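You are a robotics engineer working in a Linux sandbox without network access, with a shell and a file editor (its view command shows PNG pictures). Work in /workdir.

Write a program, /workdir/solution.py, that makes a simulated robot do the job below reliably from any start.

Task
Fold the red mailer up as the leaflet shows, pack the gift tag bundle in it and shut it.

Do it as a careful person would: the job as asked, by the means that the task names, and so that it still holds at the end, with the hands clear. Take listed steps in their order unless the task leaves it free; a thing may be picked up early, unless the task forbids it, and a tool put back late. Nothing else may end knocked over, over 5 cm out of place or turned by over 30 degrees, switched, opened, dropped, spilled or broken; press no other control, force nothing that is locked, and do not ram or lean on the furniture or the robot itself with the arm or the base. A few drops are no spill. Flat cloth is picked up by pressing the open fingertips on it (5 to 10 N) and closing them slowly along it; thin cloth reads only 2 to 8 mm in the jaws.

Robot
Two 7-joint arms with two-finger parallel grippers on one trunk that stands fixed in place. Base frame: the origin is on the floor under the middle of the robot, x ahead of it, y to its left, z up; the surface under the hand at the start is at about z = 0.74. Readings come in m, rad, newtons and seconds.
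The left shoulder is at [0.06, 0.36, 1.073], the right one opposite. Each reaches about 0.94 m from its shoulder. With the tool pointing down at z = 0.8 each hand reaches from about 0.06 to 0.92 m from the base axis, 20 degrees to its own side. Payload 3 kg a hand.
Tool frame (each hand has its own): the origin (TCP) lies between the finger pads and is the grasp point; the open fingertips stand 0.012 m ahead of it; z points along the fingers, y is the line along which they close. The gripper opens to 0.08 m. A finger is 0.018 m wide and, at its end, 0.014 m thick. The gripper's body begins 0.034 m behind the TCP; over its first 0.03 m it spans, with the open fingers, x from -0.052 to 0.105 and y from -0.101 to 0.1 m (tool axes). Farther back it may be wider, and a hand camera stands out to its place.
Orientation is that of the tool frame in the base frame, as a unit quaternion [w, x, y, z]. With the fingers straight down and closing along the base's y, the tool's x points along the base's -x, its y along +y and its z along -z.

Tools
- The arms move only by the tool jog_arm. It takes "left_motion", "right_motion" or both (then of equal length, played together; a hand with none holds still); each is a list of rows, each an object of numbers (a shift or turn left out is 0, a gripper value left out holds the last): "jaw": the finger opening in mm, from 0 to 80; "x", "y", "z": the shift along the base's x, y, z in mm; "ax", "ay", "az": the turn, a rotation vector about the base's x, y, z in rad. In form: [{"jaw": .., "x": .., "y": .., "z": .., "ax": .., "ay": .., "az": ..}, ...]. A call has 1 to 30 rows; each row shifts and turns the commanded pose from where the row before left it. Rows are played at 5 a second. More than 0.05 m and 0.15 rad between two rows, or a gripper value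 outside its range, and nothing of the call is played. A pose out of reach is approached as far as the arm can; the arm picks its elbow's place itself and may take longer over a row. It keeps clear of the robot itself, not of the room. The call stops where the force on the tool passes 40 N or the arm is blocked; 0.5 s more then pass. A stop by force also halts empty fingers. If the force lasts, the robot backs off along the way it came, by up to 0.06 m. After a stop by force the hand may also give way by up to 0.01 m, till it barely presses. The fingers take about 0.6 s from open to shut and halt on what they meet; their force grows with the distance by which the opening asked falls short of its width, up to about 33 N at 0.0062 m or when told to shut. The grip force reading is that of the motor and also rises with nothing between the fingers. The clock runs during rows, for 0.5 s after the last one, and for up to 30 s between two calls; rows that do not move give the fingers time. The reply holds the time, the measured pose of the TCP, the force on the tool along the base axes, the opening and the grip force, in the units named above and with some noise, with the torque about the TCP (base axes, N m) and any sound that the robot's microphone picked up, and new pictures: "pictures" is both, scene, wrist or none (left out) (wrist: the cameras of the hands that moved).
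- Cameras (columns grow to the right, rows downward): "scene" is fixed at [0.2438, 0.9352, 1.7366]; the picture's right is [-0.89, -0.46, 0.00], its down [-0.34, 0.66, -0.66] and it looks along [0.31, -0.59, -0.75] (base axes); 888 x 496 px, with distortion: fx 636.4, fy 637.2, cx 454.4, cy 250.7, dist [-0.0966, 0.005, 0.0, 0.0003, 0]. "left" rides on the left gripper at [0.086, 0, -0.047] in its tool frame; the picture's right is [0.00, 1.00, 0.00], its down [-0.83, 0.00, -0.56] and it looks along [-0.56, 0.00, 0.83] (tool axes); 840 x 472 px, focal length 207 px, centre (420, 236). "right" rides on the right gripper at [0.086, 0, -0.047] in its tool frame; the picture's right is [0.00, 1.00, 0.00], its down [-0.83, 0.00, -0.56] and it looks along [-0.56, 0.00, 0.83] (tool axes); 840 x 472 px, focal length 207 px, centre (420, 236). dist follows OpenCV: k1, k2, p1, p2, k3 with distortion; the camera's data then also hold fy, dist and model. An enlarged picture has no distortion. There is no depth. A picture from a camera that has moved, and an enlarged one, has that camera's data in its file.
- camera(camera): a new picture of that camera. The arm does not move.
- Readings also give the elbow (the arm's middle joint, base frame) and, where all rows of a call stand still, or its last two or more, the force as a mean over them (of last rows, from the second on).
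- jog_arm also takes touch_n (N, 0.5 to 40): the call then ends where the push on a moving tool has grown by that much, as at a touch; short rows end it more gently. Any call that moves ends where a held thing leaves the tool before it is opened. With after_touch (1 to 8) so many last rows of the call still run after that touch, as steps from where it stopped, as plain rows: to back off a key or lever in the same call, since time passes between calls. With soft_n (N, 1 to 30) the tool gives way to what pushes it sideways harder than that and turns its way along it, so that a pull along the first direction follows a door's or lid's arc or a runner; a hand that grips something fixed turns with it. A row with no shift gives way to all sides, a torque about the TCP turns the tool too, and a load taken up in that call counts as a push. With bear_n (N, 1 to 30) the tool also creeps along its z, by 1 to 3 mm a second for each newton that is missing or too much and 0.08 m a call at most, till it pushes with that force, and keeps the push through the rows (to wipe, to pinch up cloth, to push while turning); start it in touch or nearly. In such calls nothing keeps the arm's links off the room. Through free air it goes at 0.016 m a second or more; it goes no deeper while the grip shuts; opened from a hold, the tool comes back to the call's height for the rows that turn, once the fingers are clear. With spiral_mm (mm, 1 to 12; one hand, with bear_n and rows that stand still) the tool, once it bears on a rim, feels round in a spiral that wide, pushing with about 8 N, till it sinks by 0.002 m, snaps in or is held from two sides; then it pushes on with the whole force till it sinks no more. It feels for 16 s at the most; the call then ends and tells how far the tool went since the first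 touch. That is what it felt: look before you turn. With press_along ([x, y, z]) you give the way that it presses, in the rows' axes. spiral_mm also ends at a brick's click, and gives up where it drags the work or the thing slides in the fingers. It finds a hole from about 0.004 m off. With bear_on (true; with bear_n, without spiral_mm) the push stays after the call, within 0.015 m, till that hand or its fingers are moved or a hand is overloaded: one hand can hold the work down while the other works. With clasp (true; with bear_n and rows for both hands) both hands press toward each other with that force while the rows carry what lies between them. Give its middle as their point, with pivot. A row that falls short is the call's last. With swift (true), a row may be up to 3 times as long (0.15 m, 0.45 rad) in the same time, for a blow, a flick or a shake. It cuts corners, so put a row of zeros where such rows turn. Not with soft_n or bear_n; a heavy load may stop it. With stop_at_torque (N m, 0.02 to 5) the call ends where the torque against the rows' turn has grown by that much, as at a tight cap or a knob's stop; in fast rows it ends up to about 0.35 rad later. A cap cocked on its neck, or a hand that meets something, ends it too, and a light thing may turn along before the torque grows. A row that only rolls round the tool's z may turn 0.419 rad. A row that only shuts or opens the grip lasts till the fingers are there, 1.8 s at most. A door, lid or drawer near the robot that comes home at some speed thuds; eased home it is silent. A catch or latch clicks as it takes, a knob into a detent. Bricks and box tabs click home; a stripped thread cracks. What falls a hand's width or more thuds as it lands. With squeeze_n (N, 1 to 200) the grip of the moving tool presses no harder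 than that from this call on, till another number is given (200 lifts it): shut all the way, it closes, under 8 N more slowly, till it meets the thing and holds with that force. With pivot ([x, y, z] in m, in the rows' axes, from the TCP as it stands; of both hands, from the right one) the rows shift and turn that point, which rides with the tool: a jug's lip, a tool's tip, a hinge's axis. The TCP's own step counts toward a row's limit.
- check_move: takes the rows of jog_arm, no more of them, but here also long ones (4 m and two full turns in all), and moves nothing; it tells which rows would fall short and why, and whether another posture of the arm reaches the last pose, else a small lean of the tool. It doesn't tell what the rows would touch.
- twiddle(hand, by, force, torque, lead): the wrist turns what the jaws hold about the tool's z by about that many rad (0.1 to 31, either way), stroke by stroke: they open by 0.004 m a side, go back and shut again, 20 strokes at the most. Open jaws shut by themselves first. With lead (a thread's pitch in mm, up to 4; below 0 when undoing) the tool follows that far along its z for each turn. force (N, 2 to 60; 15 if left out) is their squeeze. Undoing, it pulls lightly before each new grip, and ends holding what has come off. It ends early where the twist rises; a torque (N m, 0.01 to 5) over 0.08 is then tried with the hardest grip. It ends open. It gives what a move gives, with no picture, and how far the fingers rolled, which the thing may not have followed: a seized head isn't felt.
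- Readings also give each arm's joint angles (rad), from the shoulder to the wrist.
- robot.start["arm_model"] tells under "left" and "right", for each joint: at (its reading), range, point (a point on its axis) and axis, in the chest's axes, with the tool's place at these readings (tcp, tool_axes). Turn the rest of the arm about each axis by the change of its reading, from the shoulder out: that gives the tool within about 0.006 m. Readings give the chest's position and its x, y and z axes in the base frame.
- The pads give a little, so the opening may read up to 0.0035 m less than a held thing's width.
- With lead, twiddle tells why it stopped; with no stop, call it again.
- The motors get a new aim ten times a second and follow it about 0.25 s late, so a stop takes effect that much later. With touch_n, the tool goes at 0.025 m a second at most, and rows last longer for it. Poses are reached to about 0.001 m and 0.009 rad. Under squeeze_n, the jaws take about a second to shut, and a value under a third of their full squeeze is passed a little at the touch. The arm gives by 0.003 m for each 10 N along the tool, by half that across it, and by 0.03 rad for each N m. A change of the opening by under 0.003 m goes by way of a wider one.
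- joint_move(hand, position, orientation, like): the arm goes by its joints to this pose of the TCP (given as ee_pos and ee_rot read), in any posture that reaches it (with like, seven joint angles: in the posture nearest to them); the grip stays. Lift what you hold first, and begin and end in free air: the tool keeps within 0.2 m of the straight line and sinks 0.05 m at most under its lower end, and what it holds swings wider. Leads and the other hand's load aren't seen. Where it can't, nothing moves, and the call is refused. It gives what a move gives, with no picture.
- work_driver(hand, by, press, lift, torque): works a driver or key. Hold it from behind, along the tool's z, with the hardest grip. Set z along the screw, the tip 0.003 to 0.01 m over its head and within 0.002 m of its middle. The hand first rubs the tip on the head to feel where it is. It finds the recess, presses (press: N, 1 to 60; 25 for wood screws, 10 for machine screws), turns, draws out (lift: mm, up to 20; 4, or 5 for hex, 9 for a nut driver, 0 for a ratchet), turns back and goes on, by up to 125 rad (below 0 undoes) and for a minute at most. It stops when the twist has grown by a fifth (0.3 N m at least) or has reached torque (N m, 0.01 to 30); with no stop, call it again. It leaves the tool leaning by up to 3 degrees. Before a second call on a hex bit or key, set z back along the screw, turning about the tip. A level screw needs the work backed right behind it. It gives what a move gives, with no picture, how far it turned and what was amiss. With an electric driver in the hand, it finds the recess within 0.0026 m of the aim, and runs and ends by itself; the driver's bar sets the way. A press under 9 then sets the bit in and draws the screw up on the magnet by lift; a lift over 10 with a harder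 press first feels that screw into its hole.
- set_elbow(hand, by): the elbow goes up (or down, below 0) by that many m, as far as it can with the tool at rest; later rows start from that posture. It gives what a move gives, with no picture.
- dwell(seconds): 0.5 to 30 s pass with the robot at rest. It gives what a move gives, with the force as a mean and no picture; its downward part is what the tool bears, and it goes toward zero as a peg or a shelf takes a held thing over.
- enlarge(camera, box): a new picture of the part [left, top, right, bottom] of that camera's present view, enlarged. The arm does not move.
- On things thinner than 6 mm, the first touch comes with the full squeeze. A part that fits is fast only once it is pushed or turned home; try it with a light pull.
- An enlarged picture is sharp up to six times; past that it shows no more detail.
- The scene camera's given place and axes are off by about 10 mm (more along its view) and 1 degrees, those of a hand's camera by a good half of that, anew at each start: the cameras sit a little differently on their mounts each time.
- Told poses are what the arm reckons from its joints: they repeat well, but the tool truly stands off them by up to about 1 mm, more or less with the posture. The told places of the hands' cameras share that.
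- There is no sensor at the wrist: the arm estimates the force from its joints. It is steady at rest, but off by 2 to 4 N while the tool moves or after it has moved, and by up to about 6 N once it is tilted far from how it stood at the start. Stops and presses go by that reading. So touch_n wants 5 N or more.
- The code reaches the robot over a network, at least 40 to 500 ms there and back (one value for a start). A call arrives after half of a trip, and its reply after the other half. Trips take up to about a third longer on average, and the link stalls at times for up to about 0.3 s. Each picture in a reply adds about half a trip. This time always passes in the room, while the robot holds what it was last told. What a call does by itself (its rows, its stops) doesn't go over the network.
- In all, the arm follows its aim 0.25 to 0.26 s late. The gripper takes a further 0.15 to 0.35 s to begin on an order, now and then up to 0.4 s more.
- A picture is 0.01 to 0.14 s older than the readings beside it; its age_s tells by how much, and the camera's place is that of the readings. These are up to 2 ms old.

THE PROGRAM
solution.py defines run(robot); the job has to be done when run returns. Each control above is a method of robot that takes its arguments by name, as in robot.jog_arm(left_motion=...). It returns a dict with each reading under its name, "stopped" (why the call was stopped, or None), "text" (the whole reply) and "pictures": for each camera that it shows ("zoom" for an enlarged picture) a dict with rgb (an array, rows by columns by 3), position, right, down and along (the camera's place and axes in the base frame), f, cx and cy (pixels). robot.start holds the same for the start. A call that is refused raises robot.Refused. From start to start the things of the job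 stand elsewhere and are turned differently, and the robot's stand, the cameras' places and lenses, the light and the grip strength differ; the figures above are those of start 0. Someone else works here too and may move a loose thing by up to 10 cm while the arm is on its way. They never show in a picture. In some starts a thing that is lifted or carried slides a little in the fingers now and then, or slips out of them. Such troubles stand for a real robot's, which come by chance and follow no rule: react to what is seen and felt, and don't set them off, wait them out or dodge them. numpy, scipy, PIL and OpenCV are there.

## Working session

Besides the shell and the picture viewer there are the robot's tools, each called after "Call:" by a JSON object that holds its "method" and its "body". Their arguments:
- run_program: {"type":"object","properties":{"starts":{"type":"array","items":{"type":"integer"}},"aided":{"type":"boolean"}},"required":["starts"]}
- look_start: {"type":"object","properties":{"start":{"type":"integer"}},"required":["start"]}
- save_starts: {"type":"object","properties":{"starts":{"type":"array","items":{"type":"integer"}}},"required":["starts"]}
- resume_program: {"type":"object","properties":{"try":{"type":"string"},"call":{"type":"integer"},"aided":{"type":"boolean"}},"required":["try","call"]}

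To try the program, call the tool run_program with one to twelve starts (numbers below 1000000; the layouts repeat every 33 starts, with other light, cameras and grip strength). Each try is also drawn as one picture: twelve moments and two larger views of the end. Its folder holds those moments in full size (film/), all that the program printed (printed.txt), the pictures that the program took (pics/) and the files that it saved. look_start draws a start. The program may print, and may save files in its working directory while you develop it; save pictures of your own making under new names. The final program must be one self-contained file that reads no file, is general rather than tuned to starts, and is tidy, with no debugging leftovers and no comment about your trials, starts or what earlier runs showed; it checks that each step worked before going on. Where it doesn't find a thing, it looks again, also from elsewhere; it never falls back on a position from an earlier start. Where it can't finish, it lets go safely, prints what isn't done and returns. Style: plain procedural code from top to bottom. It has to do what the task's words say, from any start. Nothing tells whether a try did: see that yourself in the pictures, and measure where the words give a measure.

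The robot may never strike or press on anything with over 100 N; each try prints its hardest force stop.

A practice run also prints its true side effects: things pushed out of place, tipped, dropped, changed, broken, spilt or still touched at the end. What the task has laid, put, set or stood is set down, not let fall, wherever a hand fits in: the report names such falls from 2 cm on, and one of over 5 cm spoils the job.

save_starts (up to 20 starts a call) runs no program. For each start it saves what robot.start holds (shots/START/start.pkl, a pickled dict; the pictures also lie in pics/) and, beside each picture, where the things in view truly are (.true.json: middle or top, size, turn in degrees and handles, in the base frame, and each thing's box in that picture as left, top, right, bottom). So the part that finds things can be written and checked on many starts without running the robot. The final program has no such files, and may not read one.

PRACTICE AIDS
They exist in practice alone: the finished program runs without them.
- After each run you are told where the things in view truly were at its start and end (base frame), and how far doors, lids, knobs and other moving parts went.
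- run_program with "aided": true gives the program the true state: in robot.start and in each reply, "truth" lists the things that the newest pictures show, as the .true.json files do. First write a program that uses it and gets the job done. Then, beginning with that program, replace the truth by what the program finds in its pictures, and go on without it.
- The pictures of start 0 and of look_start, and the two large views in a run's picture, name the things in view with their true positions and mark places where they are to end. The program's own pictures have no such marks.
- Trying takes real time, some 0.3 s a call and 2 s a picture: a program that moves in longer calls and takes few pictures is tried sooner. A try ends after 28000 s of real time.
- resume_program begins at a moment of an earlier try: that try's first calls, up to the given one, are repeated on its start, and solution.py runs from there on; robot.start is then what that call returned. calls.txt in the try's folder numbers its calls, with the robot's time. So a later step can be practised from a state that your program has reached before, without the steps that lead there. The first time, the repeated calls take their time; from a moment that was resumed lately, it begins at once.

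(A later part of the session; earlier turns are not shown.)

```bash
cd /workdir; ls runs | tail -15; ls runs/061_start55; cat runs/061_start55/printed.txt; wc -l solution.py src/*.py
```

```text
060_start52
060_start53
060_start54
061_start55
061_start56
061_start57
061_start61
061_start62
061_start64
061_start66
061_start68
061_start69
061_start70
061_start81
061_start96
calls.txt
film
film.png
pics
printed.txt
solution.py
Not done: packing, shutting (the gift tag bundle is not in the mailer).
  980 solution.py
  197 src/a_core.py
  222 src/b_sight.py
  372 src/c_steps.py
  189 src/d_job.py
 1960 total
```

```bash
cd /workdir; cat src/d_job.py
```

```text
# ---------------------------------------------------------------- looking

def photograph(robot):
    note(robot.camera(camera='right'))
    return make_view(now['pictures']['right'])


def look(robot, target, height, az):
    """Picture of the mat round a target, with the right hand's camera standing toward az of it."""
    spot = np.array(target[:2]) + (0.38 * height - 86) * turn('z', az)[:2, 0] - SHOULDER['right']
    spot = SHOULDER['right'] + spot * min(1, 710 / np.linalg.norm(spot))
    travel(robot, {'right': way((*spot, 0), (0, 0, height - 47), az, spot=TCP, jaw=80)})
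    return photograph(robot)


def survey(robot):
    """Find the blank and the table's edge, and true up the camera on the blank from several sides."""
    for target in ((660, 0), (700, 150), (600, -100)):
        views = [look(robot, target, 420, 180)]
        pose = search_mailer(views[0], {}, np.array(target), range(-180, 180, 6))
        views += [look(robot, pose, 300, -90), look(robot, (target[0] - 100, pose[1]), 400, 0), look(robot, pose, 275, -60)]
        mount[:] = 0
        pose, _, share = fit_mailer(views, pose, {}, calibrate=True)
        edge = find_table_edge(views[2])
        if share > 0.8 and edge:
            return dict(pose=pose, folds={}, fixed={}), edge
    raise Unfinished('the blank or the edge of the table was not found; nothing is done')


def observe(robot, mailer, *outcomes, from_behind=False):
    """Measure the mailer's pose and folds; outcomes are the folds that the last step may have left."""
    pose = mailer['pose']
    for height, aside in ((300, 0), (300, 0), (420, 40), (300, -40), (420, -60), (300, 20)):
        views = [look(robot, pose, height, -110 + wrap(2 * (pose[2] + 110)) / 2 + aside)]
        if from_behind:
            views.append(look(robot, place(pose, (-15, 25, 0)), 275, pose[2] + 130))
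        fits = []
        for outcome in (*outcomes, {}):
            folds = {**mailer['folds'], **outcome, **mailer['fixed']}
            rough = search_mailer(views[0], folds, np.array(pose[:2]), pose[2] + np.arange(-120, 121, 6))
            fit = fit_mailer(views, rough, folds, [name for name in folds if name not in mailer['fixed']])
            fits.append((sum(mismatch(view, *fit[:2]) for view in views), *fit))
        _, found, folds, share = min(fits, key=lambda fit: fit[0])
        if share > 0.6 and apart(found, pose) < 90:
            mailer.update(pose=found, folds=folds)
            return park(robot, 'right')
        if share > 0.4:
            pose = found
    raise Unfinished('the mailer could not be made out')


def locate_bundle(robot, edge, about):
    """Look for the bundle where it should be, then over the whole mat."""
    for target, height, az, radius in ((about, 300, 180, 170), ((edge + 260, -100), 420, 180, 330), ((edge + 220, -200), 420, -90, 330),
                                       ((edge + 220, 150), 420, -90, 350)):
        bundle = find_bundle(look(robot, target, height, az), edge, target, radius)
        if bundle is not None:
            return bundle
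    raise Unfinished('the gift tag bundle was not found')


def fetch_bundle(robot, edge, bundle, route, floor):
    """Move the bundle, drawing it into reach first if need be, and see where it lies then."""
    if np.linalg.norm(bundle[:2] - SHOULDER['right']) > REACH:
        attempt(robot, draw_bundle_in, bundle)
        return locate_bundle(robot, edge, bundle)
    moved = attempt(robot, move_bundle, bundle, edge, route, floor)
    return locate_bundle(robot, edge, route[-1][0] if moved else bundle)


# ---------------------------------------------------------------- the job

def station(name, edge):
    """Where the mailer has to lie for a step, so that both arms have room and reach."""
    return {'front': (edge + 59, 335 - edge / 2, -90), 'back': (edge + 100, np.interp(edge, (350, 450, 550), (295, 145, 80)), 24),
            'sides': (np.clip(640, edge + 130, edge + 252), 15, -90), 'lid': (edge + 165, 15, 0)}[name]


def lies_at(mailer, goal, along_x=8, along_y=22, twist=5):
    pose = mailer['pose']
    return abs(pose[0] - goal[0]) < along_x and abs(pose[1] - goal[1]) < along_y and abs(wrap(pose[2] - goal[2])) < twist


def fold(mailer, name):
    return mailer['folds'].get(name, 0)


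def carry_to(robot, mailer, goal, edge, *limits):
    for _ in until(lambda: lies_at(mailer, goal, *limits), 3, 'the mailer could not be shifted'):
        if attempt(robot, carry, mailer['pose'], goal, edge):
            mailer['pose'] = goal
        observe(robot, mailer)


def clear_bundle(robot, mailer, edge):
    """Set the bundle aside if it lies where the blank has to turn; returns where it is."""
    corners = np.vstack(panel_corners(mailer['pose'], {}))
    aside = np.array([edge + 60, min(-245, corners[corners[:, 0] < edge + 150, 1].min(initial=0) - 60), 0])
    bundle = locate_bundle(robot, edge, (edge + 280, mailer['pose'][1] - 230))
    for _ in until(lambda: bundle[0] < aside[0] + 30 and bundle[1] < aside[1] + 20, 5, 'the bundle could not be moved out of the way'):
        bundle = fetch_bundle(robot, edge, bundle, [(aside, 45)], 0)
    return bundle


def fold_up(robot, mailer, edge):
    """Leaflet steps 2 to 5: front and back wall, the four ears, each side wall up and rolled in."""
    goal = station('front', edge)
    for _ in until(lambda: fold(mailer, 'front') > 65, 3, 'the front wall is not up'):
        for _ in until(lambda: lies_at(mailer, goal) or fold(mailer, 'front') > 10, 7, 'the blank could not be slid to the edge'):
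            stroke = plan_stroke(mailer['pose'], goal, edge)
            if attempt(robot, slide_blank, *stroke, edge):
                mailer['pose'] = stroke[2][-1]
            observe(robot, mailer)
        attempt(robot, raise_front_wall, mailer['pose'])
        observe(robot, mailer, {'front': 80}, {'front': 40})
    for _ in until(lambda: fold(mailer, 'back') > 68, 3, 'the back wall is not up'):
        carry_to(robot, mailer, station('back', edge), edge)
        attempt(robot, raise_back_wall, mailer['pose'])
        observe(robot, mailer, {'back': 80, 'lid': 0, 'flap': 0}, {'back': 40, 'lid': 0, 'flap': 0})
    goal = station('sides', edge)
    for side in (1, -1):
        front, back = ('front ear', side), ('back ear', side)
        for _ in until(lambda: min(fold(mailer, front), fold(mailer, back)) > 45, 3, 'the ears are not folded in'):
            carry_to(robot, mailer, goal, edge, 18, 25, 8)
            attempt(robot, fold_ears, mailer['pose'], side)
            observe(robot, mailer, {front: 70, back: 70}, {front: 70}, {back: 70})
    for side in (-1, 1):
        wall = [(name, side) for name in ('outer', 'ridge', 'inner')]
        heard.clear()
        for _ in until(lambda: wall[0] in mailer['fixed'], 3, 'a side wall is not locked'):
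            carry_to(robot, mailer, goal, edge, 18, 25, 8)
            attempt(robot, close_side, mailer['pose'], side, fold(mailer, wall[0]), side < 0)
            if heard.count('click') >= 2:
                mailer['fixed'].update(dict.fromkeys([*wall, ('front ear', side), ('back ear', side), 'front'], 90))
            observe(robot, mailer, *(dict.fromkeys(wall, angle) for angle in (90, 45)), {wall[0]: 25})


def pack(robot, mailer, edge, bundle):
    """Lay the bundle on the mailer's floor, coming in over the right side wall."""
    def offset():
        return (bundle[:2] - mailer['pose'][:2]) @ turn('z', mailer['pose'][2])[:2, :2]

    def inside():
        room = np.array([72, 49.5]) - abs(turn('z', bundle[2] - mailer['pose'][2])[:2, :2]) @ (40.5, 24.5)
        return all(abs(offset()) < room)
    bundle = locate_bundle(robot, edge, bundle)
    for _ in until(inside, 5, 'the gift tag bundle is not in the mailer'):
        box = mailer['pose']
        beside, middle = ((*place(box, point)[:2], box[2] + 90) for point in ((240, -30, 0), (0, 3, 0)))
        bundle = fetch_bundle(robot, edge, bundle, [(beside, 45 if offset()[0] > 180 else 90), (middle, 90)], 1.6)
        observe(robot, mailer)


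def shut(robot, mailer, edge):
    """Leaflet steps 6 and 7: the wings, then the lid with its tuck flap."""
    for side in (1, -1):
        wing = ('wing', side)
        for _ in until(lambda: wing in mailer['fixed'], 3, 'a wing of the lid is not folded'):
            carry_to(robot, mailer, station('sides', edge), edge, 18, 35, 8)
            if attempt(robot, fold_wing, mailer['pose'], side):
                mailer['fixed'][wing] = 97
            observe(robot, mailer, {wing: 60})
    for _ in until(lambda: fold(mailer, 'lid') > 85 and fold(mailer, 'flap') > 65, 4, 'the lid is not shut'):
        carry_to(robot, mailer, station('lid', edge), edge, 30, 40, 12)
        attempt(robot, shut_lid, mailer['pose'])
        observe(robot, mailer, *({'back': 90, 'lid': lid, 'flap': flap} for lid, flap in ((90, 90), (85, 40), (72, 95), (50, 60), (25, 25))),
                from_behind=True)


def run(robot):
    note(robot.start)
    aim.update({hand: measured(hand) for hand in HANDS})
    left = ['folding', 'packing', 'shutting']
    try:
        park(robot, 'left')
        mailer, edge = survey(robot)
        bundle = clear_bundle(robot, mailer, edge)
        observe(robot, mailer)
        fold_up(robot, mailer, edge)
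        left.pop(0)
        pack(robot, mailer, edge, bundle)
        left.pop(0)
        shut(robot, mailer, edge)
        print('The mailer is folded, packed and shut.')
    except (Unfinished, Blocked, robot.Refused) as fault:
        back_out(robot)
        print(f"Not done: {', '.join(left)} ({str(fault) or 'an arm was blocked'}).")
```

```bash
cd /workdir; cat src/a_core.py
```

```text
"""Fold a roll-end mailer, pack the gift tag bundle in it and shut it.

Lengths are in mm and angles in degrees; heights count from the mat.  A pose on the mat is
(x, y, yaw).  Mailer axes: u runs along the front wall, v from the front wall to the lid.
"""
import contextlib
import itertools
import re

import cv2
import numpy as np
from scipy.optimize import least_squares
from scipy.spatial.transform import Rotation

MAT = 740.0                      # height of the mat in the base frame
HANDS = ('left', 'right')
SHOULDER = {'left': np.array([60, 360]), 'right': np.array([60, -360])}
REACH = 765                      # from a shoulder, along the mat, with the fingers straight down
REST = {'left': (610, 520, 135), 'right': (630, -330, -135)}
POSTURE = {'left': (-0.28, 0.18, 0, 2.1, 0, 0.86, -1.06), 'right': (0.05, 0.18, 0, 2.1, 0, 0.86, -0.73)}   # joints at REST, elbow up
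NOSE = (-9, 0, 12)               # fingertip edge away from the hand camera (tool frame)
HEEL = (9, 0, 12)                # fingertip edge on the camera's side
TIP = (0, 0, 12)
TCP = (0, 0, 0)

aim = {}                         # commanded (position, rotation) of each hand
now = {}                         # newest readings
heard = []                       # sounds picked up since the list was last cleared


class Unfinished(Exception):
    """The job cannot go on; the text says what is not done."""


class Blocked(Exception):
    """A move or a grip did not go as planned; the step has to be looked at again."""


# ---------------------------------------------------------------- moving

def turn(axis, degrees):
    return Rotation.from_euler(axis, degrees, degrees=True).as_matrix()


def wrap(degrees):
    return (degrees + 180) % 360 - 180


def place(pose, point):
    """A point given in the axes of a pose on the mat, in the base frame."""
    return np.array([pose[0], pose[1], MAT]) + turn('z', pose[2]) @ np.array(point, float)


def way(pose, point, az, lean=0, spot=TIP, jaw=None):
    """Waypoint that puts a spot of the tool on a point.

    The fingers point down with the camera toward az; lean tips the wrist toward the camera.
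    """
    rot = turn('z', pose[2] + az) @ turn('y', lean) @ np.diag([1.0, -1, -1])
    return place(pose, point) - rot @ np.array(spot, float), rot, jaw


def measured(hand):
    w, x, y, z = now[hand + '_ee_rot']
    return np.array(now[hand + '_ee_pos']) * 1000, Rotation.from_quat([x, y, z, w]).as_matrix()


def note(reply):
    now.update(reply)
    for sounds in re.findall(r'^heard:(.*)', reply['text'], re.MULTILINE):
        heard.extend(sound.strip() for sound in sounds.split(','))


def turn_between(start, end):
    return Rotation.from_matrix(end[1] @ start[1].T).as_rotvec()


def row_between(start, end):
    row = dict(zip(('x', 'y', 'z', 'ax', 'ay', 'az'), map(float, [*(end[0] - start[0]), *turn_between(start, end)])))
    return row if end[2] is None else dict(row, jaw=float(end[2]))


def move(robot, ways, step=45, spin=0.14, tries=3, **options):
    """Run one or both hands through their waypoints, by at most step mm and spin rad a row.

    A stop that has not pushed the hands off their course was only a knock, and the move goes on.
    """
    stations = {hand: [aim[hand]] for hand in ways}
    for goals in zip(*ways.values()):
        legs = [(path, path[-1], goal) for path, goal in zip(stations.values(), goals)]
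        size = max(max(np.linalg.norm(end[0] - start[0]) / step, np.linalg.norm(turn_between(start, end)) / spin) for _, start, end in legs)
        for share in np.linspace(0, 1, int(size - 1e-6) + 2)[1:]:
            for path, start, end in legs:
                path.append((start[0] + share * (end[0] - start[0]),
                             Rotation.from_rotvec(share * turn_between(start, end)).as_matrix() @ start[1], end[2]))
    for first in range(0, min(map(len, stations.values())) - 1, 30):
        parts = {hand: path[first:first + 31] for hand, path in stations.items()}
        note(robot.jog_arm(**{hand + '_motion': list(map(row_between, part, part[1:])) for hand, part in parts.items()}, **options))
        if now['stopped']:
            row = re.search(r'row (\d+)', now['stopped'])
            rest = {hand: path[first + (int(row[1]) if row else 1):] for hand, path in stations.items()}
            rest = {hand: rest.get(hand) or [shifted(hand, 0)] * min(map(len, rest.values())) for hand in HANDS}
            aim.update({hand: measured(hand) for hand in HANDS})
            on_course = step <= 12 and not options and all(np.linalg.norm(aim[hand][0] - rest[hand][0][0]) < step + 14 for hand in HANDS)
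            if not tries or not (on_course or 'left the tool' in now['stopped']):
                raise Blocked
            return move(robot, rest, step / 2, spin, tries - 1)
    aim.update({hand: path[-1][:2] for hand, path in stations.items()})
    if any(np.linalg.norm((measured(hand)[0] - aim[hand][0]) * (1, 1, 0.4)) > 15 for hand in ways):
        raise Blocked


def shifted(hand, shift, jaw=None):
    return aim[hand][0] + shift, aim[hand][1], jaw


def raised(hand, height):
    """The hand's present pose, lifted until the TCP is at least that high."""
    return shifted(hand, [0, 0, max(0.0, MAT + height - aim[hand][0][2])])


def bear_down(hand, depth, touch=None):
    """Waypoint that pushes on from a touch by depth, about 2 N for each mm, without skidding outward."""
    position, rot = (touch or aim[hand])[:2]
    inward = SHOULDER[hand] - position[:2]
    return position + depth * np.array([*(0.3 * inward / np.linalg.norm(inward)), -1]), rot, None


def swing(hand, goal):
    """Waypoints to a goal that turn the hand through the side its last joint can reach."""
    middle = 100 if hand == 'left' else -100
    start = aim[hand]
    headings = [middle + wrap(np.degrees(np.arctan2(-rot[0, 1], rot[1, 1])) + 180 - middle) for rot in (start[1], goal[1])]
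    tilts = [Rotation.from_matrix(turn('z', -az) @ rot) for az, rot in zip(headings, (start[1], goal[1]))]
    bend = (tilts[1] * tilts[0].inv()).as_rotvec()
    return [(start[0] + t * (goal[0] - start[0]),
             turn('z', headings[0] + t * (headings[1] - headings[0])) @ (Rotation.from_rotvec(t * bend) * tilts[0]).as_matrix(),
             goal[2]) for t in (1 / 3, 2 / 3, 1)]


def travel(robot, goals, height=225):
    """Up, across and turned, to above a waypoint for each hand."""
    if any(aim[hand][0][2] < MAT + height - 1 for hand in goals):
        move(robot, {hand: [shifted(hand, [0, 0, 4]), shifted(hand, [0, 0, 12]), raised(hand, height)] for hand in goals})
    aim.update({hand: measured(hand) for hand in goals if np.linalg.norm(measured(hand)[0] - aim[hand][0]) > 1.5})
    move(robot, {hand: swing(hand, (np.array([*goal[0][:2], max(goal[0][2], MAT + height)]), goal[1], goal[2]))
                 for hand, goal in goals.items()})


def park(robot, *hands):
    """Take the hands up and aside, open, and undo the drift of their elbows."""
    goals = {hand: way(REST[hand], (0, 0, 220), 0, jaw=80) for hand in hands}
    goals = {hand: goal for hand, goal in goals.items() if np.linalg.norm(goal[0] - aim[hand][0]) > 5}
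    if goals:
        travel(robot, goals)
    for hand in hands:
        if abs(np.subtract(now[hand + '_joint angles'], POSTURE[hand])).max() > 0.2:
            note(robot.joint_move(hand=hand, position=now[hand + '_ee_pos'], orientation=now[hand + '_ee_rot'], like=POSTURE[hand]))
            aim[hand] = measured(hand)


def let_go(robot, hand):
    move(robot, {hand: [shifted(hand, 0, 25)] * 3 + [shifted(hand, [0, 0, 40], 40)]})


def back_out(robot):
    """After a blocked move: open what may hold something, and draw the hands back the way their fingers point."""
    aim.update({hand: measured(hand) for hand in HANDS})
    for hand in sorted(HANDS, key=lambda hand: -now[hand + '_width']):
        try:
            if now[hand + '_width'] > 0.0007:
                move(robot, {hand: [shifted(hand, 0, 70)] * 4}, squeeze_n=200)
            move(robot, {hand: [shifted(hand, -50 * aim[hand][1][:, 2])]}, step=10)
        except Blocked:
            aim[hand] = measured(hand)


def attempt(robot, step, *details):
    """Do one step and take the hands aside; False if it was blocked."""
    try:
        step(robot, *details)
        park(robot, *HANDS)
        return True
    except Blocked:
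        back_out(robot)
        park(robot, *HANDS)
        return False


def until(done, count, fault):
    """Rounds of a loop that repeats a step, count times at most, until it has worked."""
    for _ in range(count):
        if done():
            return
        yield
    if not done():
        raise Unfinished(fault)
```

```bash
cd /workdir; cat src/c_steps.py
```

```text
# ---------------------------------------------------------------- shifting the mailer

def apart(pose, other):
    """How far the mailer's rim has to go from one pose to another."""
    return np.hypot(pose[0] - other[0], pose[1] - other[1]) + 2.8 * abs(wrap(pose[2] - other[2]))


def cage(pose, corner, leans, gap, heights=(0, 0)):
    """Waypoints that put the shut fingertips in opposite corners between an ear and a side wall."""
    ways = {}
    for hand, side, lean, height in zip(HANDS, (1, -1), leans, heights):
        sole = np.array([(x, y) for x in (0, 0 if lean else 18) for y in (-13.5, 13.5)]) @ turn('z', pose[2])[:2, :2]
        outward = side * np.array(corner)
        point = outward * (np.array([133.5, 51.5]) + gap - (outward * sole).min(0))
        ways[hand] = way(pose, (*point, height), 180 - pose[2], lean, HEEL, 0)
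    return ways


def cage_in_reach(pose, corner, leans):
    tips = [point[0][:2] for point in cage(pose, corner, leans, 6).values()]
    across = (tips[0][1] - tips[1][1]) / np.linalg.norm(tips[0] - tips[1])
    return across > 0.26 and all(315 < np.linalg.norm(tip - SHOULDER[hand]) < REACH + 3.2 * lean and (not lean or tip[0] > 650)
                                 for hand, tip, lean in zip(HANDS, tips, leans))


def plan_stroke(box, goal, edge):
    """The corners, leans and course of the stroke that brings the blank nearest to a goal."""
    need = wrap(goal[2] - box[2])
    middle = (np.clip(610, edge + 110, edge + 155), goal[1])
    courses = [[box, (*middle, box[2] + twist / 2), (*middle, box[2] + twist), (*goal[:2], box[2] + twist)][:3 + (twist == need)]
               for twist in (need, 0.75 * need, 0.5 * need, 0.25 * need, 0)]
    if abs(need) < 12:
        courses.append([box, (*goal[:2], box[2] + need)])
    strokes = []
    for course, corner, leans in itertools.product(courses, itertools.product((1, -1), repeat=2), ((0, 0), (24, 0), (0, 24))):
        poses = [box] + [pose for start, end in zip(course, course[1:]) for pose in np.linspace(start, end, int(apart(start, end) // 30) + 2)[1:]]
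        poses = list(itertools.takewhile(lambda pose: cage_in_reach(pose, corner, leans), poses))
        if len(poses) > 1:
            left = 0.7 * apart(poses[-1], (*middle, goal[2])) + apart(poses[-1], goal) + 5 * abs(wrap(poses[-1][2] - goal[2]))
            strokes.append((left + max(leans) + len(poses), corner, leans, poses))
    if not strokes:
        raise Unfinished('the blank lies out of reach')
    return min(strokes, key=lambda stroke: stroke[0])[1:]


def slide_blank(robot, corner, leans, poses, edge):
    """Slide the flat blank through poses, caged between two fingertips that skim the mat."""
    box = poses[0]

    def go(pose, gap, *levels, step):
        stations = [cage(pose, corner, leans, gap, level * np.ones(2)) for level in levels]
        move(robot, {hand: [station[hand] for station in stations] for hand in HANDS}, step=step)
        return np.array([(measured(hand)[0] + measured(hand)[1] @ HEEL)[2] - MAT for hand in HANDS])
    start = cage(box, corner, leans, 12)
    travel(robot, start, 150)
    go(box, 12, 30, 6, step=45)
    floor = go(box, 12, -1.5, step=1.2)
    if max(floor) > 1.5:
        raise Blocked
    floor = np.where([start[hand][0][0] < edge + 15 for hand in HANDS], 0.1, floor)
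    level = floor + 1.5
    for pose, gap in [(box, gap) for gap in (12, 9, 5)] + [(pose, 1.5) for pose in poses]:
        height = go(pose, gap, level, step=6) - floor
        level = level + 0.7 - height + 0.3 * (height < 0.15)
    go(poses[-1], 6, 6, step=6)


def pinch_front_wall(robot, hand, box, u, az, lean=0):
    height = 37 if lean else 44          # upright fingers stay above a packed bundle

    def at(z, jaw, v=-54):
        return way(box, (u, v, z), az, lean, TCP, jaw)
    travel(robot, {hand: at(0, 50, -75)})
    move(robot, {hand: [at(120, 50, -70), at(90, 50, -62), at(height, 50, -60), at(height, 25), at(height, 12)]}, step=25)
    move(robot, {hand: [at(height, 0)]})
    if now[hand + '_grip_force'] < 10 or not 0.0007 < now[hand + '_width'] < 0.004:
        raise Blocked


def release_front_wall(robot, hand):
    """Open an upright pinch; a wall that clings to a pad resists a dip, and is stripped off by a deeper one."""
    move(robot, {hand: [shifted(hand, 0, 20)] + [shifted(hand, 0, 30)] * 2 + [shifted(hand, [0, 0, -6])] * 2})
    for _ in range(3):
        if now[hand + '_wrist_force'][2] < 8:
            break
        move(robot, {hand: [shifted(hand, [0, 0, -4], jaw) for jaw in (30, 8, 8, 8, 30, 30, 30)]})


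def carry(robot, box, goal, edge):
    """Slide the mailer to a goal by its front wall, turning it where it has room."""
    twist = wrap(goal[2] - box[2])
    room = min(max(edge + 135, goal[0]), 680), min(goal[1], 180)
    course = [box, (*room, box[2] + 0.1 * twist), (*room, box[2] + 0.85 * twist)] if abs(twist) > 20 else [box]
    course.append((*goal[:2], box[2] + twist))
    poses = [pose for start, end in zip(course, course[1:]) for pose in np.linspace(start, end, int(apart(start, end) // 50) + 2)[1:]]
    pinch_front_wall(robot, 'right', box, -33, 0)
    move(robot, {'right': [way(pose, (-33, -54, 45), 0, spot=TCP) for pose in poses] + [way(poses[-1], (-33, -54, 44), 0, spot=TCP)]}, step=20)
    release_front_wall(robot, 'right')


# ---------------------------------------------------------------- folding

def press(robot, hand, box, point, az, lean, depth):
    """Set the open fingertips on the mailer's floor and push on."""
    def at(z):
        return way(box, (*point, z), az, lean, HEEL, 80)
    travel(robot, {hand: at(0)}, 150)
    move(robot, {hand: [at(40), at(10)]})
    move(robot, {hand: [at(4), at(1), bear_down(hand, depth, at(1))]}, step=3)


def raise_front_wall(robot, box):
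    """The wall overhangs the table: hook it from below and bend it well past upright."""
    def at(v, z, lean=18):
        return way(box, (30, v, z), -90, lean, NOSE, 0)

    def on(angle, radius=38):
        return at(-53.5 - radius * np.cos(np.radians(angle)), 0.8 + radius * np.sin(np.radians(angle)), 18 + max(0, angle - 60) / 15)
    press(robot, 'left', box, (-25, 20), 90, 24, 7)
    travel(robot, {'right': at(-118, 0)}, 100)
    move(robot, {'right': [at(-118, -24), at(-106, -24)]}, step=25)
    move(robot, {'right': [at(-101, -24), at(-96, -8), at(-91, 8), at(-86, 19), *map(on, (55, 70, 90, 115, 140))]}, step=6)
    move(robot, {'right': [on(150), on(156)] + [on(162)] * 15}, step=3)
    move(robot, {'right': [on(140), on(120), on(100, 39), on(80, 41), at(-85, 45), at(-110, 70)]}, step=12)


def raise_back_wall(robot, box):
    """The lid overhangs the table: plough under it, climb down to the wall and bend that."""
    def at(v, z, lean):
        return way(box, (-42, v, z), 90 - 10 * np.clip((v - 100) / 130, 0, 1), lean, NOSE, 0)

    def on(angle, radius, lean, hinge=53.5):
        return at(hinge + radius * np.cos(np.radians(angle)), 0.8 + radius * np.sin(np.radians(angle)), lean)

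    def fence(v, z, lean=24):
        return way(box, (0, v, z), -90, lean, HEEL)
    press(robot, 'right', box, (0, -19), -90, 29, 10)
    travel(robot, {'left': at(272, 0, 45)}, 100)
    move(robot, {'left': [at(272, 20, 45), at(272, -8, 45), at(258, -8, 45)]}, step=25)
    move(robot, {'left': [at(250, -8, 45), at(246, 4, 45), at(244, 25, 45)]}, step=4)
    move(robot, {'left': [*(on(angle, 191 - angle / 12, 45) for angle in range(15, 76, 10)), on(90, 184, 47),
                          on(88, 115, 47), at(78, 100, 32), at(88, 46, 32),
                          on(65, 47, 39), on(80, 47, 38), on(100, 46, 37), on(122, 45, 36), on(138, 44, 33)]}, step=12)
    move(robot, {'right': [shifted('right', [0, 0, 5]), fence(-25, 15, 29), fence(-46, 44, 26), fence(-52, 60), fence(-102, 60)]}, step=12)
    move(robot, {'right': [fence(-102, 8), fence(-82, 6)]}, step=20)
    move(robot, {'left': [on(150, 44, 26, 51)] + [on(158, 44, 26, 51)] * 20}, step=3)
    move(robot, {'left': [on(140, 44, 30, 51), on(120, 45, 33, 51), on(100, 45, 36, 51), on(80, 46, 38, 51),
                          at(95, 48, 38), at(140, 60, 38)]}, step=12)
    move(robot, {'right': [fence(-110, 12)]})


def mirrored(box, side, point, az, lean, spot=TIP, jaw=None):
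    """Waypoint for the mailer's right side (1) or, mirrored, for its left side (-1)."""
    return way(box, (side * point[0], *point[1:]), az if side > 0 else 180 - az, lean, (spot[0], side * spot[1], spot[2]), jaw)


def hands_for(side):
    """The hand that works on a side of the mailer, and the one that holds."""
    return ('right', 'left') if side > 0 else ('left', 'right')


def fold_ears(robot, box, side):
    """Push the front and the back ear of a side in over the floor, well past square."""
    hand, holder = hands_for(side)

    def front(u, v):
        return mirrored(box, side, (u, v, 30), 0, 30, (-9, -40, 12), 80)

    def back(u, v, az, lean=25, z=26):
        return mirrored(box, side, (u, v, z), az, lean, (0, 47, 12), 80)
    pinch_front_wall(robot, holder, box, -59 * side, 90 + 90 * side, 33)
    travel(robot, {hand: front(112, -95)})
    move(robot, {hand: [front(112, -95)]})
    move(robot, {hand: [front(112, -62), front(108, -42), front(95, -30), front(80, -22), front(64, -25), front(54, -33), front(50, -41)]}, step=10)
    move(robot, {hand: [front(54, -30), front(66, -20), front(95, -20), front(140, -20),
                        back(165, 30, -40, 22), back(165, 92, -45, 30), back(120, 92, -45, 30)]}, step=30)
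    move(robot, {hand: [back(122, 70, -45, 28), back(121, 50, -58), back(112, 30, -76), back(97, 20, -80), back(80, 18, -80, 24),
                        back(63, 24, -78, 22), back(57, 29, -78, 22)]}, step=10)
    move(robot, {hand: [back(63, 22, -78, 22), back(80, 17, -78, 23), back(110, 13, -78, 23), back(150, 0, -60, 23), back(160, 0, -60, 23, 70)]}, step=20)
    let_go(robot, holder)


def rock_mailer(robot, box, side):
    """Tip the mailer over a side crease and back, which leaves that side flap standing off the mat."""
    holder = hands_for(side)[1]
    grip, crease = aim[holder], place(box, (85.85 * side, 0, 0.8))

    def rocked(angle):
        rot = turn('z', box[2]) @ turn('y', side * angle) @ turn('z', -box[2])
        return crease + rot @ (grip[0] - crease) - [0, 0, angle / 12], rot @ grip[1], None
    move(robot, {holder: [rocked(angle) for angle in (7, 15, 25, 35, 45, 55, 62, 62, 62, 62, 45, 30, 15, 2)]}, step=20)
    move(robot, {holder: [(*grip, 12)] * 5})
    move(robot, {holder: [(*grip, 0)] * 2})


def right_back_wall(robot, box, side):
    """Draw the lid forward: a back wall that leans away lifts its ear into the side wall's fold."""
    hand = hands_for(side)[0]

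    def at(v, z):
        return mirrored(box, side, (55, v, z), 0, 40, jaw=80)
    travel(robot, {hand: at(108, 225)})
    move(robot, {hand: [at(108, 172)]})
    move(robot, {hand: [at(-5, 172)] * 4 + [at(65, 172), at(65, 230)]}, step=12)


def roll_side_wall(robot, box, side, curled):
    """Swing the side flap up, then over the ears and down inside; a curled flap needs a tighter arc."""
    hand = hands_for(side)[0]

    def at(u, z, az=0, lean=30, jaw=0):
        return mirrored(box, side, (u, -12, z), az, lean, (0, jaw / 2 + 7, 12), jaw)
    if curled:
        rise = [at(140, 18), at(118, 24), at(104, 38), at(97, 52, -15, 30, 20), at(92, 64, -25, 30, 46), at(81, 70, -35, 28, 46)]
    else:
        rise = [at(178, 20), at(168, 38), at(154, 56), at(137, 71), at(118, 79, -15, 30, 20), at(97, 80, -25, 30, 46), at(81, 77, -35, 28, 46)]
    travel(robot, {hand: at(260, 18)}, 120)
    move(robot, {hand: [at(225, 18), at(195, 18)]}, step=30)
    move(robot, {hand: rise + [at(66, 70, -55, 22, 46), at(55, 61, -75, 14, 46), *(at(u, z, -90, 5, 46) for u, z in ((50, 54), (48, 42), (48, 34)))]}, step=8)
    for jaw, z in ((35, 32), (35, 24), (32, 17), (27, 12), (20, 13), (13, 14), (0, 15)):
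        move(robot, {hand: [mirrored(box, side, (min(83.6, 88 - jaw / 2), -12, z), -90, 0, jaw=jaw)] * 2}, step=4)
    if now[hand + '_width'] < 0.0045:
        raise Blocked


def lock_side_wall(robot, box, side):
    """Press the ridge down with the palm, the wall between the pads, until both tabs click."""
    hand = hands_for(side)[0]

    def astride(z, jaw):
        return mirrored(box, side, (83.6, -12, z), -90, 0, jaw=jaw)
    for depth in (3, 6, 9, 12) + (3, 6, 9, 12, 15, 18) * 2:
        if depth == 3:
            move(robot, {hand: [astride(15, 0)] * 2 + [astride(15, 9)] * 3}, squeeze_n=200)
        move(robot, {hand: [(*bear_down(hand, depth, astride(8, 9))[:2], 9)] * 2}, step=4, squeeze_n=200)
        if heard.count('click') < 2:
            move(robot, {hand: [shifted(hand, 0, 0)] * 2}, squeeze_n=8)
        if heard.count('click') >= 2:
            break
    move(robot, {hand: [astride(8, 60)] * 4 + [astride(100, 60)]}, squeeze_n=200)


def close_side(robot, box, side, standing, first):
    holder = hands_for(side)[1]
    pinch_front_wall(robot, holder, box, -59 * side, 90 + 90 * side, 33)
    if standing < 15:
        rock_mailer(robot, box, side)
        box = (*place(box, (2 * side, 0, 0))[:2], box[2])
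    move(robot, {holder: [bear_down(holder, 3)]}, step=4)
    if first:
        right_back_wall(robot, box, side)
    roll_side_wall(robot, box, side, standing > 35)
    move(robot, {holder: [bear_down(holder, -3)]})
    lock_side_wall(robot, box, side)
    let_go(robot, holder)


def fold_wing(robot, box, side):
    """Swing a lid wing round with one fingertip, then squeeze it flat so that it stays square."""
    hand, holder = hands_for(side)

    def at(u, v, z=102, jaw=80):
        return mirrored(box, side, (u, v, z), 0, 62, (0, jaw / 2, 12), jaw)

    def on(angle):
        return at(80 + 29 * np.cos(np.radians(angle)), 57 - 29 * np.sin(np.radians(angle)))
    pinch_front_wall(robot, holder, box, -33 * side, 90 + 90 * side)
    travel(robot, {hand: at(165, 88, 170)})
    move(robot, {hand: [at(165, 88), at(110, 88)]}, step=25)
    move(robot, {hand: [on(angle) for angle in range(0, 141, 20)]}, step=7)
    for jaw, v in ((58, 44), (36, 48), (18, 53), (0, 60)):
        move(robot, {hand: [shifted(hand, 0, jaw)] * 3})
        move(robot, {hand: [at(55, v, jaw=jaw)]})
    move(robot, {hand: [at(55, 60, jaw=0)] * 5})
    doubled = 0.003 < now[hand + '_width'] < 0.009
    move(robot, {hand: [at(55, 44, jaw=30)] * 2 + [at(60, 20, jaw=70)] * 2})
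    move(robot, {hand: [at(80, 2), at(115, 0), at(165, 0)]}, step=14)
    release_front_wall(robot, holder)
    if not doubled:
        raise Blocked


def shut_lid(robot, box):
    """Lower the lid, bend the tuck flap over the front wall, lift it in behind that and press."""
    def front(v, z, lean=30):
        return way(box, (0, v, z), -90, lean, NOSE, 80)

    def back(v, z, lean, spot=NOSE):
        return way(box, (0, v, z), 90, lean, spot, 80)

    def on(angle):
        return back(53.5 - 37 * np.cos(np.radians(angle)), 51.6 + 37 * np.sin(np.radians(angle)), 26 + angle / 4.5)

    def hinge(lean, depth):
        return bear_down('left', depth, back(49, 52, lean, (6, 0, 12)))
    travel(robot, {'left': back(110, 0, 47), 'right': front(-135, 0, 40)})
    move(robot, {'left': [back(110, 88, 47), back(90, 88, 47), back(75, 88, 47)],
                 'right': [front(-135, 42, 40), front(-70, 42, 40), front(-56, 42, 40)]}, step=20)
    move(robot, {'left': [on(angle) for angle in (95, 80, 65, 50, 38)]}, step=5)
    move(robot, {'right': [front(-135, 42, 40), front(-135, 80)]})
    move(robot, {'left': [on(angle) for angle in (25, 12, 8)]}, step=4)
    move(robot, {'right': [front(-78, 90), front(-78, 58)]}, step=20)
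    move(robot, {'left': [shifted('left', [0, 0, 12]), hinge(38, -12), hinge(38, 0)]}, step=10)
    move(robot, {'left': [hinge(38, 7)]}, step=3)
    move(robot, {'right': [front(-78, 48), front(-76, 38), front(-71, 31), front(-63, 30), front(-58, 40), front(-56, 51), front(-54, 62),
                           front(-51, 72), front(-47, 79)]}, step=4)
    move(robot, {'right': [front(-44, 77), front(-44, 77), front(-46, 66)]}, step=3)
    move(robot, {'left': [hinge(30, 10), hinge(21, 10)]}, step=3, spin=0.07)
    move(robot, {'right': [front(-48, 61), front(-56, 62), front(-66, 64)]}, step=4)
    move(robot, {'left': [hinge(21, 0), hinge(24, -10), back(90, 110, 30)], 'right': [front(-66, 70), front(-66, 85), front(-66, 105)]}, step=15)
    press_lid(robot, box)


def press_lid(robot, box):
    def at(z):
        return way(box, (0, -42, z), -90, 20, HEEL, 80)
    travel(robot, {'right': at(0)}, 110)
    move(robot, {'right': [at(90), at(56)]}, step=5)
    move(robot, {'right': [at(50)] + [at(47)] * 10 + [at(60)]}, step=3)


# ---------------------------------------------------------------- the bundle

def draw_bundle_in(robot, bundle):
    """Draw a far bundle toward the shoulder with the fingertips on its top."""
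    inward = SHOULDER['right'] - bundle[:2]
    pose = (*bundle[:2], np.degrees(np.arctan2(inward[1], inward[0])))

    def at(along, z):
        return way(pose, (along, 0, z), 0, 33, HEEL, 0)
    travel(robot, {'right': at(5, 0)}, 90)
    move(robot, {'right': [at(5, 32)]}, step=20)
    move(robot, {'right': [at(5, 21), at(6, 18)]}, step=3)
    move(robot, {'right': [at(np.linalg.norm(inward) - REACH + 50, 19)]}, step=6)


def over_bundle(bundle, z, jaw=None):
    return way(bundle, (0, 0, z), 180, 4, jaw=jaw)


def set_bundle_down(robot, floor):
    """Lower the bundle, if it is still in the fingers, until it rests on something."""
    if now['right_width'] > 0.015:
        with contextlib.suppress(Blocked):
            move(robot, {'right': [shifted('right', [0, 0, MAT + floor + 21 - aim['right'][0][2]])]}, step=4, touch_n=12)
    move(robot, {'right': [shifted('right', 0, 66)] * 3}, squeeze_n=200)


def move_bundle(robot, bundle, edge, route, floor):
    """Take the bundle across its width, carry it along a route of (pose, height) and set it down."""
    travel(robot, {'right': over_bundle(bundle, 0, 80)}, 120)
    seen = find_bundle(photograph(robot), edge, bundle, 40)
    if seen is None:
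        raise Blocked
    seen[2] = bundle[2] + wrap(2 * (seen[2] - bundle[2])) / 2
    move(robot, {'right': [over_bundle(seen, 34)]}, step=25)
    move(robot, {'right': [over_bundle(seen, 9)]}, step=5, touch_n=12)
    move(robot, {'right': [over_bundle(seen, 9, 55)] * 2 + [over_bundle(seen, 9, 0)] * 2}, squeeze_n=20)
    try:
        for pose, height in route:
            if not 0.044 < now['right_width'] < 0.053:
                raise Blocked
            travel(robot, {'right': over_bundle(pose, 0)}, height)
        if now['right_width'] < 0.015:
            raise Blocked
        move(robot, {'right': [over_bundle(pose, floor + 20)]}, step=20)
    finally:
        set_bundle_down(robot, floor)
    move(robot, {'right': [over_bundle(pose, 110)]})
    travel(robot, {'right': over_bundle(route[0][0], 0)}, 120)
```

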